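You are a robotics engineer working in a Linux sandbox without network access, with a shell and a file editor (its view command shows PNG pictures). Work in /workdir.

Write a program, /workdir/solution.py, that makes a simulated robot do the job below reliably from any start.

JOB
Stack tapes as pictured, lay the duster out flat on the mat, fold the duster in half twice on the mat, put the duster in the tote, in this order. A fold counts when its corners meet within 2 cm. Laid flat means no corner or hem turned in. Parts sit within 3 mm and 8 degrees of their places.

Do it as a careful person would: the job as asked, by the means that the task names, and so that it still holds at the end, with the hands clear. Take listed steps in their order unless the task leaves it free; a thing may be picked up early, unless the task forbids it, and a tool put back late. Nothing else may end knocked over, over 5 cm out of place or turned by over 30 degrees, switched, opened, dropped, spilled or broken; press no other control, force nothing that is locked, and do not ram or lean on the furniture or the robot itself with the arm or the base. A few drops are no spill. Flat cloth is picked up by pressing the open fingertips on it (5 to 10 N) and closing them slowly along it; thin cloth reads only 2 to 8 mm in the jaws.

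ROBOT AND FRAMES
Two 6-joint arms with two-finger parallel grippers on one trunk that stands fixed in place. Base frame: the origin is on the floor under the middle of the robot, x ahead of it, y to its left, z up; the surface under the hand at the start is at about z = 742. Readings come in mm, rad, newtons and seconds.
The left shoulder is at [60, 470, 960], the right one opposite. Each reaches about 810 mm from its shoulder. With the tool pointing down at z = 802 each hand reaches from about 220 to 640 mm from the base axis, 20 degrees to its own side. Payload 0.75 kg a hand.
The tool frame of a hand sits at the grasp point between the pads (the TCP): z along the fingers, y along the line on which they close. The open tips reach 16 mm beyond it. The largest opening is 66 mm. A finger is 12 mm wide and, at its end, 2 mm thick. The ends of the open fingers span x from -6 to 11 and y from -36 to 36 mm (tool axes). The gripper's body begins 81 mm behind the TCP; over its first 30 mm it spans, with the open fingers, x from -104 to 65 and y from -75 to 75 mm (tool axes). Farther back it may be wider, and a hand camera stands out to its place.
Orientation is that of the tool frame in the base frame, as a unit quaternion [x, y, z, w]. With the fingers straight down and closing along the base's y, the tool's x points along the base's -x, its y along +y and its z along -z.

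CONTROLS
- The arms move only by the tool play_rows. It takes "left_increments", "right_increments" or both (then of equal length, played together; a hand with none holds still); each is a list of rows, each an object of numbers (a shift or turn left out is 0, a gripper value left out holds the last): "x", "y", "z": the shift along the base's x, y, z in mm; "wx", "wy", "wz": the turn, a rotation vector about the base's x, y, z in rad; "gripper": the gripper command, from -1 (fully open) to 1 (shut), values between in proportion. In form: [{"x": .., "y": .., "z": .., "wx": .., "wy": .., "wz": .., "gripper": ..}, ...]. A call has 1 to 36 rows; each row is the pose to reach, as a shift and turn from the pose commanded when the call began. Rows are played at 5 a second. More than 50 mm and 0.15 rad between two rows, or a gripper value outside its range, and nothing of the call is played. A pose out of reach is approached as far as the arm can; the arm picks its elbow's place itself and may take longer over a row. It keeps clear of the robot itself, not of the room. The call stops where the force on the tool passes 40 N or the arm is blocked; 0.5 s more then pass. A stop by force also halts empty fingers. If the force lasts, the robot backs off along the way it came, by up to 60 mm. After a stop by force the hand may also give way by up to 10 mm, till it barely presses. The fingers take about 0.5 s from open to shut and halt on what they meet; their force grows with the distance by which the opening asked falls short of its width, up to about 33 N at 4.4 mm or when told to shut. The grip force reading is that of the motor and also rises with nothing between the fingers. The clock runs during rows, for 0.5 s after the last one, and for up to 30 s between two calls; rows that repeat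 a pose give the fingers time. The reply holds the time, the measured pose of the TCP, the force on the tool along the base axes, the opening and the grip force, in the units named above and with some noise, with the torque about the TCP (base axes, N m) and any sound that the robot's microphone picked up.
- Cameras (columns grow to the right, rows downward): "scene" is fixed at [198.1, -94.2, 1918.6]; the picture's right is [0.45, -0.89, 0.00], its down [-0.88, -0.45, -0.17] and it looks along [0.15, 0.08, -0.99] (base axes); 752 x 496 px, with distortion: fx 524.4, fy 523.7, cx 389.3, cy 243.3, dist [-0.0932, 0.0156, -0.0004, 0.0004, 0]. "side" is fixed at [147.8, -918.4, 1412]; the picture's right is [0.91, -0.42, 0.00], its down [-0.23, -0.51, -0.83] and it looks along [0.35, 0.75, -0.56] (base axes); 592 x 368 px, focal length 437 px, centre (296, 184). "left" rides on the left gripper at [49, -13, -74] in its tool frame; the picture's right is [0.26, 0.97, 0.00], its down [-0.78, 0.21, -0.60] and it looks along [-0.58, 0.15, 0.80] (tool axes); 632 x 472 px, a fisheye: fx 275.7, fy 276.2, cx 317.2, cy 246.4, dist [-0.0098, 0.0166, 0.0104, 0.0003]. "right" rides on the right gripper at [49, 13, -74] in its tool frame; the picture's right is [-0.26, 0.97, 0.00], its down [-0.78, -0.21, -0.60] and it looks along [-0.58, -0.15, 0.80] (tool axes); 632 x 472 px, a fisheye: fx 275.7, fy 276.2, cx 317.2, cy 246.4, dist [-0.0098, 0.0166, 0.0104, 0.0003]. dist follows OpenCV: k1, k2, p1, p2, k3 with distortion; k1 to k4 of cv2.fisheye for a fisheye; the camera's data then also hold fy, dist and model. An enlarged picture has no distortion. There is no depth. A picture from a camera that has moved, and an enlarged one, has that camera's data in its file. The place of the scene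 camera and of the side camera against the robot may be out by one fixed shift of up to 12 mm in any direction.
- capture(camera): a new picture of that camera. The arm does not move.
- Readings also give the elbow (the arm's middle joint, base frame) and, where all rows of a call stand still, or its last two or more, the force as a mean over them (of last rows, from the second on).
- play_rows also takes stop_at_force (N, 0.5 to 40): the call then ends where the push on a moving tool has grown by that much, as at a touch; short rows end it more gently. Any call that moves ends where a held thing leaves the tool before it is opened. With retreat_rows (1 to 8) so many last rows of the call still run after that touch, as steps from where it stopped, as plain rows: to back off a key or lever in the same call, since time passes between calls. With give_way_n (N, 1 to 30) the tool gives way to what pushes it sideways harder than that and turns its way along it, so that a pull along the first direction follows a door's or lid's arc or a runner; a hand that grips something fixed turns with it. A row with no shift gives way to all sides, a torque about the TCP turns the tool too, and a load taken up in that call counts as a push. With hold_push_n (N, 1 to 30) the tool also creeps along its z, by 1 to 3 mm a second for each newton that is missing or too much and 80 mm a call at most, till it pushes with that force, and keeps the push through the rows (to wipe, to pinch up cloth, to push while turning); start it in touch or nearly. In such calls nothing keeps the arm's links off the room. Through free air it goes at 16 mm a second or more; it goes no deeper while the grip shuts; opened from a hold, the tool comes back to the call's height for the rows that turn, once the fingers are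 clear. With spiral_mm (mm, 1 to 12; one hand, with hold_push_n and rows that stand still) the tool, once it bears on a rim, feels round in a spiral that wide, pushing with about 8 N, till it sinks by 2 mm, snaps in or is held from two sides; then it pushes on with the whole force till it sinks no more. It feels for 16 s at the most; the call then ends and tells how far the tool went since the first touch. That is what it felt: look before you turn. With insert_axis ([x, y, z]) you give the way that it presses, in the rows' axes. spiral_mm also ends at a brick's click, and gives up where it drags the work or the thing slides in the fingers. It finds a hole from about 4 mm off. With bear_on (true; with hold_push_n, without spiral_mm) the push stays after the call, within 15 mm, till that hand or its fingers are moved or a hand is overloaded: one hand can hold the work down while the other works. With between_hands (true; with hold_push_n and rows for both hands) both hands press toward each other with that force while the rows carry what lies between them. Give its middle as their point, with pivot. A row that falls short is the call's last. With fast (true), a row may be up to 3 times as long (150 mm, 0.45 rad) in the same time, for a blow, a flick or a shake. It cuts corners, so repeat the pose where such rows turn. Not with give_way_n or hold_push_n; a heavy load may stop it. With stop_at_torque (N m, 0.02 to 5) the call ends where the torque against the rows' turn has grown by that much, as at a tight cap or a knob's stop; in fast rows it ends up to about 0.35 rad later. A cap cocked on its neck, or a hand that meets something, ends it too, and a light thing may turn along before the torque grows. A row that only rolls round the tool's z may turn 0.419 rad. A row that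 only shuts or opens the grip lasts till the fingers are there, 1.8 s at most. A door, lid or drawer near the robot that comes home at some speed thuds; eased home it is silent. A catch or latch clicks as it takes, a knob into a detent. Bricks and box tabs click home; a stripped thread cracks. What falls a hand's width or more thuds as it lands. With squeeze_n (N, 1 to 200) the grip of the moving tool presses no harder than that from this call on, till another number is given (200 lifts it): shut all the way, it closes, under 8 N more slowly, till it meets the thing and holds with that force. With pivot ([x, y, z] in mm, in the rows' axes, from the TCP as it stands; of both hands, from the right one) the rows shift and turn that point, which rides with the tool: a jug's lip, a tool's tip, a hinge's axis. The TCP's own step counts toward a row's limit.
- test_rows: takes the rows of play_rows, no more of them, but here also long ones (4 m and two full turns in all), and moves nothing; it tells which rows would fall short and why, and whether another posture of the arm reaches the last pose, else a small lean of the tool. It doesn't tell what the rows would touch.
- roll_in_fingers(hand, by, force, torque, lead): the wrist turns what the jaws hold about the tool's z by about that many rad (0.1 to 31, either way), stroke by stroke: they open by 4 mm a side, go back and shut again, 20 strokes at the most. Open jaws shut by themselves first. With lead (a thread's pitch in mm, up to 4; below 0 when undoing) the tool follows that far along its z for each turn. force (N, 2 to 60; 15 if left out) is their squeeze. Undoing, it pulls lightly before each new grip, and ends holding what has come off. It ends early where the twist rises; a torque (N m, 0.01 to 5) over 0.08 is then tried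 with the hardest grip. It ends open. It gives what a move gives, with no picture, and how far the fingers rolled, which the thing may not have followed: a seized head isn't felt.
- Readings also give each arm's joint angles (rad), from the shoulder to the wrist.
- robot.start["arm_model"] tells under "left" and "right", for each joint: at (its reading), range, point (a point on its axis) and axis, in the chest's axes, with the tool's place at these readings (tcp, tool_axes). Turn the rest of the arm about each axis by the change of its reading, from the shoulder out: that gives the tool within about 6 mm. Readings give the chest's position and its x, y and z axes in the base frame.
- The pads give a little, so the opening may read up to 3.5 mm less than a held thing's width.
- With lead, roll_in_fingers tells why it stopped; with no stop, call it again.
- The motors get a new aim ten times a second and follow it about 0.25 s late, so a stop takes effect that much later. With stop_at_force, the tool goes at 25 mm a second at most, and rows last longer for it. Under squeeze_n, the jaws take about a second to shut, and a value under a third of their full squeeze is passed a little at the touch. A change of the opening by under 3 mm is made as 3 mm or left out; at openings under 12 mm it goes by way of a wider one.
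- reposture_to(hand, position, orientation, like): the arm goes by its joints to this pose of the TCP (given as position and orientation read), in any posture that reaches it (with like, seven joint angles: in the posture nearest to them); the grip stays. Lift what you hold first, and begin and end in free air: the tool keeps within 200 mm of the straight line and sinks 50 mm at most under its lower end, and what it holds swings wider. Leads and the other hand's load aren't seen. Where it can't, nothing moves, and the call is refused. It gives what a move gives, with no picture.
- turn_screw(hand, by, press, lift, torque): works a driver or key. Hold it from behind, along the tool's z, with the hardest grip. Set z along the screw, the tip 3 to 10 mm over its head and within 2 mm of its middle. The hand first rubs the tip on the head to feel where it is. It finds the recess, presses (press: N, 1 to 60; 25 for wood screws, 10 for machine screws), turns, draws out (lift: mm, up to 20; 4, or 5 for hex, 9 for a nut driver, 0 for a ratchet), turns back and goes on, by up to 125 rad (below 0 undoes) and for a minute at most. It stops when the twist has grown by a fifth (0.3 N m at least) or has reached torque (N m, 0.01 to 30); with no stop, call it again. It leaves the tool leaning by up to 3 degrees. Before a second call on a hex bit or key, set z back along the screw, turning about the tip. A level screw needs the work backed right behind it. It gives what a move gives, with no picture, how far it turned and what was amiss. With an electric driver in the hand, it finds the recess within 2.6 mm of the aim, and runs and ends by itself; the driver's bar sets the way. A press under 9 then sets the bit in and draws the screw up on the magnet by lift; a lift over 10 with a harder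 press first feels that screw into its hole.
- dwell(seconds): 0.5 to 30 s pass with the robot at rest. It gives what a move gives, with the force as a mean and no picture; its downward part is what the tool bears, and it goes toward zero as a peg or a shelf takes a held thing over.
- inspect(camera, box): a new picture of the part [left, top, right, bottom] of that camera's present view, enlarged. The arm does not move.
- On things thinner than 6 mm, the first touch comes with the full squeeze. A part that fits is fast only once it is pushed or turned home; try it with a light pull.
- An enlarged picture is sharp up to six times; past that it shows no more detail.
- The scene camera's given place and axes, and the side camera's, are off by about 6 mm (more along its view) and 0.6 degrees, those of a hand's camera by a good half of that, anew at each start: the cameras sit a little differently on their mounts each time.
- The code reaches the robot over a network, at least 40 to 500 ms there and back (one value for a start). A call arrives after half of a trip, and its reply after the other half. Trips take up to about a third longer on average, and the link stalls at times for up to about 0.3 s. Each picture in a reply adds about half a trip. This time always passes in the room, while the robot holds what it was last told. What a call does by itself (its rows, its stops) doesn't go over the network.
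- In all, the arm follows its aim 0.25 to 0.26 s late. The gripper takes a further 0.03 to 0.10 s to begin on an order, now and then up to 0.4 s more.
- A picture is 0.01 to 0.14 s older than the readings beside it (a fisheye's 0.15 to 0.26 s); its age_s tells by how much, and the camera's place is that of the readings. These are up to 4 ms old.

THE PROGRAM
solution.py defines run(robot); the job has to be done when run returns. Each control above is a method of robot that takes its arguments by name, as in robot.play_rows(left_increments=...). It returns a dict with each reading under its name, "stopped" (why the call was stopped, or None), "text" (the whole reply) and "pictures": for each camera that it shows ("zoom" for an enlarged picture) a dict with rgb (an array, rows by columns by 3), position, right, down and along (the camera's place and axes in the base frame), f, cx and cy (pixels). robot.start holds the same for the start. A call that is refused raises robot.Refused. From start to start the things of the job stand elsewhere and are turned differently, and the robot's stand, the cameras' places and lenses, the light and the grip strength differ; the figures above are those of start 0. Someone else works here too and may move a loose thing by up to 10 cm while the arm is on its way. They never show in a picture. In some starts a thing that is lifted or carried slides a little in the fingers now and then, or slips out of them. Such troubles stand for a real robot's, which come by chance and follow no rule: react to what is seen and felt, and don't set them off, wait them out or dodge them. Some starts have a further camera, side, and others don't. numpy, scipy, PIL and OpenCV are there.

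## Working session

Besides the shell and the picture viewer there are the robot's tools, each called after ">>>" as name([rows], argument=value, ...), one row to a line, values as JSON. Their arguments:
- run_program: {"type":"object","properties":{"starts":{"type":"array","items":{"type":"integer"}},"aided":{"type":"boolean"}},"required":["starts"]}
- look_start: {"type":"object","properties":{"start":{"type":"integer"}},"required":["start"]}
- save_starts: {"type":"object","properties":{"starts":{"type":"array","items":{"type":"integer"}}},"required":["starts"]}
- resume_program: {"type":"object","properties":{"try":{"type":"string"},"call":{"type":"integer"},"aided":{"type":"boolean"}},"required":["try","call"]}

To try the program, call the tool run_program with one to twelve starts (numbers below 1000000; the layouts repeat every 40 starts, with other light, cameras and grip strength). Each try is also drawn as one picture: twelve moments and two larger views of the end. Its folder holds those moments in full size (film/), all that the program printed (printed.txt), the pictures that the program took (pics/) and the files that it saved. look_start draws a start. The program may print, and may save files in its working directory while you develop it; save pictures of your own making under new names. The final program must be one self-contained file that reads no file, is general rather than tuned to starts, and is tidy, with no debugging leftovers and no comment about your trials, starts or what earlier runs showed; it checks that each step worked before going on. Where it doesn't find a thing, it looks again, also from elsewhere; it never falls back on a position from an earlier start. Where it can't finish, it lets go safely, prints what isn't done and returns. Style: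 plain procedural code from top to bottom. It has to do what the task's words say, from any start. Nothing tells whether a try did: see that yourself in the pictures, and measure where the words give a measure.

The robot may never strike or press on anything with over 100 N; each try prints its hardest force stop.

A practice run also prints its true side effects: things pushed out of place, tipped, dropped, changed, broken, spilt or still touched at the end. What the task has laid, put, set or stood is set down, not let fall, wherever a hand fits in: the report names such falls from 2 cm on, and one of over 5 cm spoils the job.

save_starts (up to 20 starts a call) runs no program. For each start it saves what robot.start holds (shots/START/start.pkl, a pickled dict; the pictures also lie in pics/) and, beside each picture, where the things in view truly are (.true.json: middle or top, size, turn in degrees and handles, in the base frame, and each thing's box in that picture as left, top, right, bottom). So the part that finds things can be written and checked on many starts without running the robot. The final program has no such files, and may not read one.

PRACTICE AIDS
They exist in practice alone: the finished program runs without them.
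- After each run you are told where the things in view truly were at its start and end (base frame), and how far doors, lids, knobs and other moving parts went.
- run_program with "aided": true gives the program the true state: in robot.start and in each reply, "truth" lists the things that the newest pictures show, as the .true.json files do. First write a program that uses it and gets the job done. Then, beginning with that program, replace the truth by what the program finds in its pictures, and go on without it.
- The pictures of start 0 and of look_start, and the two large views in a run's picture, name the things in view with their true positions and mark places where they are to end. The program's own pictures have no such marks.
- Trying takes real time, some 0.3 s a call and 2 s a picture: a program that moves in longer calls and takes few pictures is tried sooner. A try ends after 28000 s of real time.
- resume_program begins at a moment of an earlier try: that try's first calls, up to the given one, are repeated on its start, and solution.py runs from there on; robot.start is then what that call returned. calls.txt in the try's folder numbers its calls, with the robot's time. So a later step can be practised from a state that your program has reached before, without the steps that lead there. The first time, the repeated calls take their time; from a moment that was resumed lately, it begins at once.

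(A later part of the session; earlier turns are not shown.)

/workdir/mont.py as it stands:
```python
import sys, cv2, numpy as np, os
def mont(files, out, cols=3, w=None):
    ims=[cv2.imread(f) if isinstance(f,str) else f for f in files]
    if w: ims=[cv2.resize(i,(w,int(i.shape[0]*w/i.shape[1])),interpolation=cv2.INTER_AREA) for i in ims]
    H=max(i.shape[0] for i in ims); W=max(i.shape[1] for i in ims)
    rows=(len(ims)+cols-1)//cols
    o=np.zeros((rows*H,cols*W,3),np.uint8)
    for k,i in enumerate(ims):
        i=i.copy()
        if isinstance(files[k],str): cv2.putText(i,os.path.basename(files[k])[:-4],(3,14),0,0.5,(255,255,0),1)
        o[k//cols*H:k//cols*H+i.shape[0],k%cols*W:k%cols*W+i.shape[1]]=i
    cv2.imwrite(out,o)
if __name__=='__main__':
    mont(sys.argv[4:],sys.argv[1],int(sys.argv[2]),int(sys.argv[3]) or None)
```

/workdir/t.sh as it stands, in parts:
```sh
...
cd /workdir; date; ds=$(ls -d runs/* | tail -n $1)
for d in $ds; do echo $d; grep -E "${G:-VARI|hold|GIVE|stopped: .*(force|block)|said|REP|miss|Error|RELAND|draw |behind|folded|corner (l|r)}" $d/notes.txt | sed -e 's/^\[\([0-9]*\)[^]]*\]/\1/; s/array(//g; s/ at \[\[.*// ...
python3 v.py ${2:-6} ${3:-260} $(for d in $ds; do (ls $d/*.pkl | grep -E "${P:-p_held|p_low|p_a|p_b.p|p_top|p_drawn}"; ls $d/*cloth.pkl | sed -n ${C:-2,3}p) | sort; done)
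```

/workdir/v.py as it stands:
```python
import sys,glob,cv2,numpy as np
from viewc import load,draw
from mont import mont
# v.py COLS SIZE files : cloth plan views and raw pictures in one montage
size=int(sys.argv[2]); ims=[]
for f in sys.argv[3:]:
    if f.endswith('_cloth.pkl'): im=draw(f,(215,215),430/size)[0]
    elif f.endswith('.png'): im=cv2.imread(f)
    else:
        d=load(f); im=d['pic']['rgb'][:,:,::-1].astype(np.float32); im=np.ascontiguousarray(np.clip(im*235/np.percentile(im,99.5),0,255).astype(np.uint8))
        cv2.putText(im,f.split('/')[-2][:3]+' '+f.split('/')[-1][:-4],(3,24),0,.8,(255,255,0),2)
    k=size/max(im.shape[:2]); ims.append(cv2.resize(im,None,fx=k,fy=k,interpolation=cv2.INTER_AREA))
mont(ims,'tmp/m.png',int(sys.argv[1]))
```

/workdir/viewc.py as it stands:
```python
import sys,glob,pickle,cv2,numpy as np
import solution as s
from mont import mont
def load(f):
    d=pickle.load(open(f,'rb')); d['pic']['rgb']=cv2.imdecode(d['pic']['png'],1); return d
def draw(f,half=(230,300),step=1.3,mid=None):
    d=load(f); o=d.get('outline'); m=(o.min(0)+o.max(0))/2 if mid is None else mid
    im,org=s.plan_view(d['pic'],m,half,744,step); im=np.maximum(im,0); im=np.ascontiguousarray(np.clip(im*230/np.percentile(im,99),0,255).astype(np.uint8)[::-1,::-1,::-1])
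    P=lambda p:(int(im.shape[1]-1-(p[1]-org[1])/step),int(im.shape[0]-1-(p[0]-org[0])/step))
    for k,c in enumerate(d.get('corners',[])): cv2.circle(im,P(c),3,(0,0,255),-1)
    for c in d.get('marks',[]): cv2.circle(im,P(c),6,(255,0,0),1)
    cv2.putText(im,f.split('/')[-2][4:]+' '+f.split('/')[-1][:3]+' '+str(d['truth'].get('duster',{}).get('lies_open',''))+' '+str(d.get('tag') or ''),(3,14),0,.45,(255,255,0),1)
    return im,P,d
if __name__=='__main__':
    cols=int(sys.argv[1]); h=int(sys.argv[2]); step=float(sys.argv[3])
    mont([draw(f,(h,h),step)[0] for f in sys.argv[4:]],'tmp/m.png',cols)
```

```bash
cd /workdir; for s in 44 46 51 53 55 56 58 59 57; do echo "== $s"; grep -B9 "GIVE UP" runs/094_start$s/notes.txt | grep -vE "flat\?|ACTION|merit|cloth open|choose|^--|corner " | sed -e 's/^\[\([0-9]*\)[^]]*\]/\1/; s/lag.*F \[/F [/' | cut -c1-150; done
```

```text
== 44
214 near [ 1.  -1.4  3.2] left tip [360.3  21.8 745.2] F [0.7, 0.1, 3.6] w 28.1 gf 0.4
214 near [-1.5 -0.1  3.5] right tip [ 513.2 -164.9  745.5] F [-10.4, -5.8, 8.7] w 26.9 gf 0.1
217 bed {'left': ([3.4, -3.1, 2.7], 744.41, 745.65), 'right': ([3.7, -3.2, 2.7], 744.95, 746.13)}
219 bed {'left': ([4.2, -0.3, 1.8], 745.0, 744.94), 'right': ([4.4, -0.2, 3.1], 744.91, 745.38)}
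222 stopped: stopped in row 3 (right hand): the held thing left the tool; the commanded pose is now the measured one
224 pinched left tip [364.2  19.5 744.6] F [-1.8, 3.8, 10.9] w 12.5 gf 0.2
224 pinched right tip [ 519.2 -160.8  744.6] F [-3.5, -2.8, 11.3] w 12.1 gf 0.1
226 lifted left tip [359.3  26.1 766.1] F [-0.4, -0.3, -4.5] w 0.0 gf 19.4
226 lifted right tip [ 512.3 -165.   766.2] F [3.5, 2.9, -5.5] w 0.8 gf 25.2
226 GIVE UP {'left': 0.0, 'right': 0.8}
== 46
250 take {'left': ([-131.0, 16.0], 47, 0.0), 'right': ([52.0, -154.0], 56, 0.16)} None
254 near [-0.1  0.   3.8] left tip [335.4  43.5 745.8] F [1.6, 0.1, 6.1] w 27.8 gf 0.8
254 near [0.2 0.6 3.8] right tip [ 521.  -123.4  745.8] F [-2.4, -1.3, 13.6] w 26.5 gf 0.0
257 bed {'left': ([3.6, -3.7, 2.3], 745.44, 746.55), 'right': ([3.4, -2.9, 3.0], 745.55, 746.84)}
259 bed {'left': ([4.2, -1.2, 1.7], 745.58, 745.67), 'right': ([4.6, -0.1, 2.1], 746.04, 745.96)}
261 pinched left tip [335.9  43.7 745.5] F [-1.54, 3.2, 7.52] w 12.0 gf 0.4
261 pinched right tip [ 524.3 -118.7  745.7] F [-1.97, -1.18, 6.58] w 12.2 gf 0.4
263 lifted left tip [331.   49.5 770.5] F [0.8, -1.3, -4.0] w 0.0 gf 17.4
263 lifted right tip [ 515.2 -125.9  764.4] F [3.6, 3.8, -4.9] w 1.6 gf 22.6
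263 GIVE UP {'left': 0.0, 'right': 1.6}
== 51
278 near [0.8 0.3 1.7] left tip [519.5 186.8 743.7] F [-0.9, 0.2, 4.9] w 28.0 gf 0.1
278 near [1.1 1.8 6.3] right tip [339.3  63.5 748.3] F [1.1, 1.8, 3.1] w 27.7 gf 0.1
281 bed {'left': ([3.5, -3.5, -1.7], 744.09, 743.27), 'right': ([3.1, -3.2, -2.6], 746.46, 745.26)}
283 bed {'left': ([1.5, -4.8, -2.0], 743.69, 743.52), 'right': ([0.7, -5.7, -2.6], 745.92, 745.88)}
286 stopped: stopped in row 3 (right hand): the held thing left the tool; the commanded pose is now the measured one
288 pinched left tip [525.8 180.1 743. ] F [-6.2, 4.3, 9.3] w 12.0 gf 0.1
288 pinched right tip [341.   65.6 745.4] F [-6.4, -8.8, 11.2] w 13.7 gf 1.9
290 lifted left tip [518.  184.9 762.8] F [1.5, -0.8, -4.9] w 1.7 gf 20.9
290 lifted right tip [338.5  59.1 762. ] F [2.0, 5.1, -5.8] w 0.0 gf 16.6
290 GIVE UP {'left': 1.7, 'right': 0.0}
== 53
182 tail 407
182 take {'right': ([-138.0, 177.0], 31, 0.6)} None
186 near [2.  0.9 5.3] right tip [338.7 119.3 747.3] F [-7.0, -12.1, 6.6] w 27.6 gf 0.0
189 bed {'right': ([3.5, -3.2, -2.5], 748.18, 746.87)}
191 bed {'right': ([0.2, -5.5, -2.2], 747.23, 747.43)}
193 pinched right tip [343.4 123.9 746.7] F [1.92, 1.09, 7.72] w 12.0 gf 0.1
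195 stopped: stopped in row 5 (right hand): the held thing left the tool; the commanded pose is now the measured one
195 lifted right tip [334.5 117.6 763.9] F [-1.2, -3.2, -0.3] w 0.0 gf 17.2
195 GIVE UP {'right': 0.0}
235 near [-0.  -0.4  4.1] left tip [352.6  21.6 746.1] F [-1.6, 2.3, 8.0] w 27.9 gf 0.0
235 near [-0.   0.4  2.7] right tip [ 463.  -177.2  744.7] F [2.1, 1.2, 5.0] w 27.7 gf 0.2
238 bed {'left': ([3.3, -3.5, 2.3], 745.88, 747.01), 'right': ([3.8, -3.4, -2.1], 745.51, 744.37)}
240 stopped: stopped in row 3 (right hand): the held thing left the tool; the commanded pose is now the measured one
241 stopped: stopped in row 1 (right hand): the held thing left the tool; the commanded pose is now the measured one
242 pinched left tip [357.   23.3 746. ] F [0.5, -1.7, 0.6] w 10.5 gf 4.4
242 pinched right tip [ 463.9 -176.5  744.5] F [-1.4, -0.8, 4.0] w 12.0 gf 0.7
244 lifted left tip [355.6  27.4 776.8] F [-0.1, -0.1, -4.6] w 3.2 gf 5.2
244 lifted right tip [ 458.3 -178.3  779.1] F [-0.5, -0.2, -4.6] w 1.3 gf 22.1
245 GIVE UP {'left': 2.1, 'right': 1.0}
252 take {'left': ([-121.0, 156.0], 27, 0.0), 'right': ([-67.0, -84.0], 80, 0.0)} None
256 near [ 1.3 -1.7  5. ] left tip [355.  96. 747.] F [-6.4, 7.0, 10.2] w 27.8 gf 0.1
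256 near [1.3 0.9 4.9] right tip [ 409.9 -141.3  746.9] F [-2.5, -3.6, 7.4] w 27.9 gf 0.1
259 bed {'left': ([3.9, -3.6, 4.0], 745.97, 748.03), 'right': ([3.3, -3.0, 4.0], 745.65, 747.84)}
261 bed {'left': ([4.3, 0.5, 4.5], 745.95, 746.98), 'right': ([4.3, 1.0, 4.6], 745.71, 746.67)}
263 pinched left tip [362.4  93.6 746.5] F [-0.29, 1.18, 10.45] w 12.1 gf 0.4
263 pinched right tip [ 411.5 -137.   745.9] F [3.0, 3.92, 6.68] w 12.1 gf 3.8
265 lifted left tip [355.6  98.6 773.1] F [3.4, -4.7, -4.4] w 2.0 gf 22.2
265 lifted right tip [ 405.5 -147.3  775. ] F [-0.6, 0.1, -4.4] w 1.0 gf 21.8
265 GIVE UP {'left': 2.0, 'right': 1.0}
== 55
180 take {'left': ([8.0, 369.0], 4, 0.0)} None
184 near [-0.5  0.3  3.3] left tip [477.9 295.6 745.3] F [-5.5, 1.8, 8.9] w 27.5 gf 0.1
187 bed {'left': ([3.5, -3.2, 4.0], 744.25, 746.3)}
189 bed {'left': ([4.3, 0.8, 4.5], 744.19, 745.13)}
191 pinched left tip [481.3 293.9 744.4] F [2.89, -0.88, 9.21] w 12.5 gf 0.1
193 stopped: stopped in row 5 (left hand): the held thing left the tool; the commanded pose is now the measured one
193 lifted left tip [472.8 297.8 772.6] F [2.9, -1.1, 1.1] w 0.0 gf 25.7
193 GIVE UP {'left': 0.0}
261 lifted right tip [ 329.5 -114.   768.5] F [0.1, -1.5, 0.6] w 1.5 gf 32.8
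267 near [-0.6 -0.6  1.9] left tip [345.3 155.3 743.9] F [-0.8, 0.4, 5.5] w 28.0 gf 0.1
270 bed {'left': ([3.4, -3.3, 2.9], 743.25, 744.63)}
272 bed {'left': ([4.4, -0.5, 2.9], 743.46, 743.9)}
275 hold {'reach': {'left': 20.8, 'right': 21.2}, 'inset': {'left': 21.2, 'right': 21.0}} 277
276 pinched left tip [345.1 152.9 743.1] F [0.05, -1.36, 8.58] w 12.0 gf 0.0
278 lifted left tip [339.6 158.5 774.5] F [0.2, -3.0, -5.0] w 2.5 gf 6.0
280 GIVE UP {'left': 2.0, 'right': 1.0}
== 56
166 no hem None
166 take {'left': ([189.0, 358.0], -122, 0.28)} None
170 near [ 3.1 -2.1  6.2] left tip [660.8 283.7 748.2] F [-1.3, 1.0, 5.8] w 28.2 gf 0.0
173 bed {'left': ([3.6, -3.6, -2.8], 748.44, 747.07)}
175 bed {'left': ([0.5, -6.3, -5.2], 747.61, 746.5)}
177 pinched left tip [662.7 279.8 746.8] F [2.96, -1.0, 10.86] w 12.2 gf 0.6
179 lifted left tip [652.5 286.6 760.8] F [6.9, -2.0, -4.3] w 0.0 gf 21.8
179 GIVE UP {'left': 0.0}
== 58
168 no hem (np.float64(-0.9453053998799079), 530, np.int64(700))
168 take {'left': ([227.0, 453.0], -136, 0.44)} None
172 near [-0.8  0.5  3.4] left tip [682.3 391.1 745.4] F [-12.2, 1.7, 7.4] w 27.8 gf 0.0
175 bed {'left': ([3.4, -2.9, 1.1], 745.6, 746.03)}
178 pinched left tip [684.5 390.2 745. ] F [-4.44, 1.92, 11.9] w 13.2 gf 3.3
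180 lifted left tip [677.9 388.6 763.1] F [8.3, -1.1, -5.3] w 0.0 gf 23.7
180 GIVE UP {'left': 0.0}
202 tail 377
202 take {'right': ([-116.0, 127.0], 134, 0.16)} None
206 near [2.4 4.2 5.5] right tip [343.6  67.  747.5] F [0.6, 2.8, 2.4] w 28.0 gf 0.1
209 bed {'right': ([3.0, -3.1, 2.2], 745.02, 746.09)}
211 stopped: stopped in row 3 (right hand): the held thing left the tool; the commanded pose is now the measured one
213 pinched right tip [347.7  71.5 745. ] F [-1.9, -3.4, 8.8] w 12.4 gf 0.1
215 lifted right tip [344.1  63.6 763.6] F [4.1, 6.3, -4.3] w 0.0 gf 23.1
215 GIVE UP {'right': 0.0}
257 near [-0.4  0.4  2.5] left tip [490.6 218.3 744.5] F [0.8, -0.5, 4.5] w 27.8 gf 0.0
257 near [2.3 3.7 5.1] right tip [348.6  31.5 747.1] F [-0.4, -1.0, 3.7] w 28.0 gf 0.2
260 bed {'left': ([3.6, -3.1, -3.0], 744.75, 743.19), 'right': ([3.3, -3.1, -2.0], 745.67, 744.63)}
262 bed {'left': ([0.3, -6.3, -1.9], 743.64, 744.16), 'right': ([1.1, -5.1, -2.8], 745.11, 744.7)}
265 pinched left tip [493.1 216.  743.3] F [-2.48, 1.46, 11.71] w 12.0 gf 12.9
265 pinched right tip [351.   31.6 744.4] F [0.69, 2.19, 11.63] w 13.0 gf 7.4
267 stopped: stopped in row 5 (left hand): the held thing left the tool; the commanded pose is now the measured one
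267 lifted left tip [483.8 220.4 763.6] F [-2.2, 2.7, -0.2] w 0.0 gf 0.2
267 lifted right tip [347.3  22.1 760.8] F [-0.3, -0.4, 0.2] w 2.0 gf 11.4
267 GIVE UP {'left': 0.0, 'right': 2.0}
== 59
304 near [-0.3 -0.7  3.2] left tip [289.1  16.5 745.2] F [-2.9, 5.2, 7.2] w 27.9 gf 0.1
304 near [-0.5 -0.2  3.4] right tip [ 279.4 -206.6  745.4] F [-4.7, -3.6, 15.9] w 26.7 gf 0.0
307 bed {'left': ([3.6, -3.4, 2.6], 744.91, 746.13), 'right': ([3.4, -3.5, -1.8], 746.08, 745.23)}
309 bed {'left': ([4.2, -0.5, 2.6], 745.13, 745.48), 'right': ([1.2, -4.7, -1.6], 745.37, 745.45)}
312 pinched left tip [293.7  14.2 745. ] F [3.53, -6.06, 6.31] w 10.5 gf 6.1
312 pinched right tip [ 282.1 -206.6  745.3] F [-2.2, -2.34, 4.69] w 12.4 gf 1.9
314 stopped: stopped in row 5 (left hand): the held thing left the tool; the commanded pose is now the measured one
314 lifted left tip [289.4  20.2 773.5] F [3.5, -4.3, -0.2] w 0.0 gf 22.9
314 lifted right tip [ 276.7 -211.1  780. ] F [0.5, 1.5, 0.5] w 1.9 gf 33.4
314 GIVE UP {'left': 0.0, 'right': 1.9}
== 57
306 hold {'reach': {'left': 19.6, 'right': 21.3}, 'inset': {'left': 22.0, 'right': 14.3}} 124
310 stopped: stopped in row 3 (right hand): the held thing left the tool; the commanded pose is now the measured one
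312 swept {'left': '-0/-0/-0 -1/0/-0 -4/0/-0 -2/1/0 0/-3/0 -2/-3/0', 'right': '-1/0/-0 -1/-0/-0 -4/0/-0 3/1/-0 3/2/0 1/2/0'}
314 lifted left tip [401.4  99.8 778.7] F [4.1, -5.0, -5.9] w 1.9 gf 5.9
314 lifted right tip [458.5 -16.5 769.7] F [5.5, 4.8, -4.6] w 3.2 gf 8.5
315 REP held from tip [[296, 17, -36], [288, 12, -34], [-2, 10, 7], [-19, 6, -36]] span 130 [1.9, 3.2]
318 behind 0.49
319 GIVE UP {'left': 1.9, 'right': 3.2}
341 hold {'reach': {'left': 20.3, 'right': 24.2}, 'inset': {'left': 14.2, 'right': 11.7}} 119
345 stopped: stopped in row 2 (right hand): the held thing left the tool; the commanded pose is now the measured one
346 stopped: stopped in row 3 (right hand): the held thing left the tool; the commanded pose is now the measured one
347 swept {'left': '-1/-0/-0 -4/0/-0 -7/-0/-0 2/3/0 -11/-4/0 2/-3/0', 'right': '-2/-0/-0 -3/-0/-0 -3/0/-0 1/0/0 1/1/0 4/-0/0'}
349 lifted left tip [411.6  96.3 776.7] F [2.4, -2.9, -5.3] w 1.9 gf 2.7
349 lifted right tip [466.8 -12.7 776.1] F [9.2, 9.0, -4.9] w 2.6 gf 33.1
350 REP held from tip [[288, 21, -34], [280, 16, -32], [-1, 8, -10], [-7, -24, -33]] span 122 [1.9, 2.6]
353 behind 0.59
354 GIVE UP {'left': 1.9, 'right': 2.6}
```

```bash
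cd /workdir; grep -h "lifted" runs/094_*/notes.txt | sed -E 's/.* w ([0-9.]*) gf.*/\1/' | sort -n | uniq -c | tr '\n' ';'; echo; for s in 42 46 50 54 56 57; do echo $s; grep -E "REP (low|held from|drawn)|draw |corner (l|r)" runs/094_start$s/notes.txt | sed -e 's/^\[\([0-9]*\)[^]]*\]/\1/; s/array(//g' | cut -c1-130 | grep -vE "corner.*\(\[ ?-?[0-9]\.[0-9]?, +-?[0-9]\.[0-9]? ?\]" | head -12; done; python3 v.py 9 212 $(for s in 42 46 50 54 56 57; do d=runs/094_start$s; (ls $d/*p_top.pkl | head -4;  ls $d/*p_held.pkl | head -1; ls $d/*p_low.pkl | head -1; ls $d/*cloth.pkl | tail -4 | sed -n '1p;2p;4p') | sort | head -9; done)
```

```text
     11 0.0;      1 0.8;      1 0.9;      1 1.0;      1 1.2;      1 1.3;      2 1.5;     21 1.6;      2 1.7;     10 1.8;     18 1.9;      7 2.0;      1 2.1;      6 2.2;      2 2.3;      2 2.4;      3 2.5;      3 2.6;      1 2.7;      1 2.8;      1 3.1;      2 3.2;      1 3.3;      1 4.1;      1 4.4;      1 4.8;      1 5.8;      1 7.6;
42
283 corner left ([-44.3,  -9.9]), [-169. ,  -22.7]), 5.3)
284 corner right ([-14.7, -12.7]), [ 106.4, -176.7]), 5.7)
288 REP low 2-1 [  2. -10.] z [0. 3.] 3-4 [  4. -12.] z [ 6. 12.] pairs 10 14
300 corner right ([-1. ,  2.9]), [-165.5,  -19.5]), 3.8)
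321 REP held from tip [[288, 24, -34], [288, 19, -31], [0, 16, 9], [-6, 21, -4]] span 135 [1.9, 3.3]
324 draw 116 back 190.0
326 REP drawn from tip [[211, 33, -164], [211, 28, -161], [3, 16, 8], [-4, 21, -3]] span 132 [1.9, 3.3]
329 corner left ([ 41.9, -23.8]), [38. , 19.1]), 6.8)
330 corner right ([ 25.2, -18.6]), [ -52.9, -109.3]), 7.8)
334 REP low from tip [[17, 22, -15], [24, 13, -13], [3, 16, 9], [-5, 21, -2]] span 131 [1.9, 3.3]
335 REP low (  8  -8  2) (-14  -6 24) (-22  -2 13) z1 0 all 32 at [ -57. -108.]
46
329 corner left ([-23.3, -10.8]), [ 87.8, 187.1]), 6.2)
330 corner right ([-37.3,  -8. ]), [-181.7,   25.1]), 3.0)
334 REP low 2-1 [  4. -11.] z [ 2. 11.] 3-4 [  2. -11.] z [ 0. 22.] pairs 15 25
367 REP held from tip [[288, 15, -35], [290, 18, -32], [-2, 5, 8], [0, 13, -4]] span 137 [1.8, 1.8]
370 draw 126 back 190.0
372 REP drawn from tip [[226, 2, -165], [221, 12, -163], [1, 5, 8], [0, 12, -3]] span 137 [1.8, 1.8]
375 corner left ([37.7,  3.8]), [-43.7, 115.9]), 8.2)
376 corner right ([66.7, 13.8]), [59.9,  3.8]), 10.4)
380 REP low from tip [[18, 4, -15], [14, 16, -12], [0, 5, 9], [1, 12, -4]] span 133 [1.8, 1.8]
381 REP low ( -6  11  3) (-18  -1 24) (-18   6 11) z1 0 all 30 at [-38. 107.]
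50
262 corner left ([-0. , -0.7]), [-156. ,  171.4]), 10.0)
271 corner left ([-21. ,  -3.8]), [-161.8,  -15.7]), 5.3)
272 corner right ([-12.1,   1. ]), [  96.9, -184.3]), 5.7)
276 REP low 2-1 [  5. -10.] z [ 2. 23.] 3-4 [  3. -14.] z [ 1. 23.] pairs 24 27
308 REP held from tip [[287, -4, -35], [290, 8, -35], [-2, 7, 12], [0, 17, 1]] span 120 [2.4, 1.8]
311 draw 126 back 205.68024410103038
313 REP drawn from tip [[240, -2, -149], [226, 20, -150], [1, 6, 12], [1, 17, 1]] span 124 [2.4, 1.8]
316 corner left ([55.2, -1.3]), [75.1,  1.9]), 8.7)
317 corner right ([35.2, -9.4]), [ -30.3, -117.9]), 13.0)
321 REP low from tip [[18, -4, -14], [9, 20, -15], [1, 7, 13], [1, 16, 2]] span 123 [2.6, 1.8]
322 REP low (-13  22  0) (-18   8 28) (-20  17 17) z1 1 all 33 at [ -19. -102.]
54
254 corner right ([-3. ,  0.9]), [-152.6, -147. ]), 4.8)
274 corner left ([-27.1,   4.3]), [-173.7,  -15.9]), 2.7)
275 corner right ([-21.4,   8.7]), [  88.4, -188.3]), 5.4)
279 REP low 2-1 [  8. -13.] z [ 0. 12.] 3-4 [  8. -14.] z [ 0. 20.] pairs 19 25
312 REP held from tip [[293, 6, -34], [299, 1, -25], [-1, 6, 9], [0, 15, -2]] span 131 [2.3, 2.2]
315 draw 106 back 190.0
317 REP drawn from tip [[222, 4, -165], [225, -1, -156], [1, 6, 9], [1, 15, -2]] span 134 [2.3, 2.2]
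320 corner left ([53.2, -1.4]), [47. , 25.1]), 7.6)
321 corner right ([40.5,  3.5]), [-50.6, -99.1]), 6.7)
325 REP low from tip [[14, 16, -16], [18, 12, -12], [1, 7, 9], [1, 15, -2]] span 130 [2.5, 2.3]
326 REP low (  5  -3  4) (-12 -10 25) (-13  -2 14) z1 0 all 29 at [-57. -95.]
56
313 corner left ([-27.9,  -1.9]), [-167.6,  -18.8]), 7.3)
314 corner right ([-23.6,  -1.9]), [  94.5, -193.1]), 5.4)
318 REP low 2-1 [  5. -16.] z [ 0. 26.] 3-4 [  9. -12.] z [ 0. 17.] pairs 31 23
329 corner left ([-0. , -4.1]), [-82.4, 110.5]), 5.8)
351 REP held from tip [[292, 27, -35], [294, 19, -25], [-3, 3, 7], [-2, 13, -2]] span 131 [2.6, 2.2]
354 draw 96 back 190.0
356 REP drawn from tip [[223, 4, -167], [225, -3, -156], [0, 3, 6], [-1, 12, -3]] span 131 [2.2, 2.2]
359 corner left ([55.7, -0.6]), [46.5, 30.3]), 9.3)
360 corner right ([44.2,  2. ]), [-51.2, -95.7]), 9.7)
364 REP low from tip [[11, 13, -15], [17, 7, -13], [0, 3, 7], [0, 12, -2]] span 130 [2.6, 2.2]
365 REP low (  6  -5  2) (-10 -11 22) (-11  -2 13) z1 0 all 27 at [-60. -89.]
57
277 corner left ([10.5, 23.3]), [131.2, 165.9]), 7.5)
278 corner right ([-31.6,  23.9]), [-151.4,   23.4]), 6.4)
282 REP low 2-1 [ -2. -11.] z [0. 7.] 3-4 [  1. -14.] z [2. 6.] pairs 13 15
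305 corner left ([0. , 2.2]), [-148.6,   25.4]), 2.4)
315 REP held from tip [[296, 17, -36], [288, 12, -34], [-2, 10, 7], [-19, 6, -36]] span 130 [1.9, 3.2]
341 corner right ([ 2. , -0.3]), [ -74.4, -113.8]), 11.2)
350 REP held from tip [[288, 21, -34], [280, 16, -32], [-1, 8, -10], [-7, -24, -33]] span 122 [1.9, 2.6]
363 corner left ([ -2. , -13.9]), [-125.9,   16.2]), 12.2)
375 corner left ([-1. ,  0.4]), [-127. ,   16.2]), 9.0)
385 REP held from tip [[282, 38, -38], [274, 32, -36], [1, 17, -12], [-6, -11, -38]] span 114 [1.6, 2.6]
388 draw 36 back 190.32799449028985
390 REP drawn from tip [[215, -3, -170], [203, -4, -169], [-2, 15, -12], [-20, -113, -100]] span 108 [1.6, 2.6]
```

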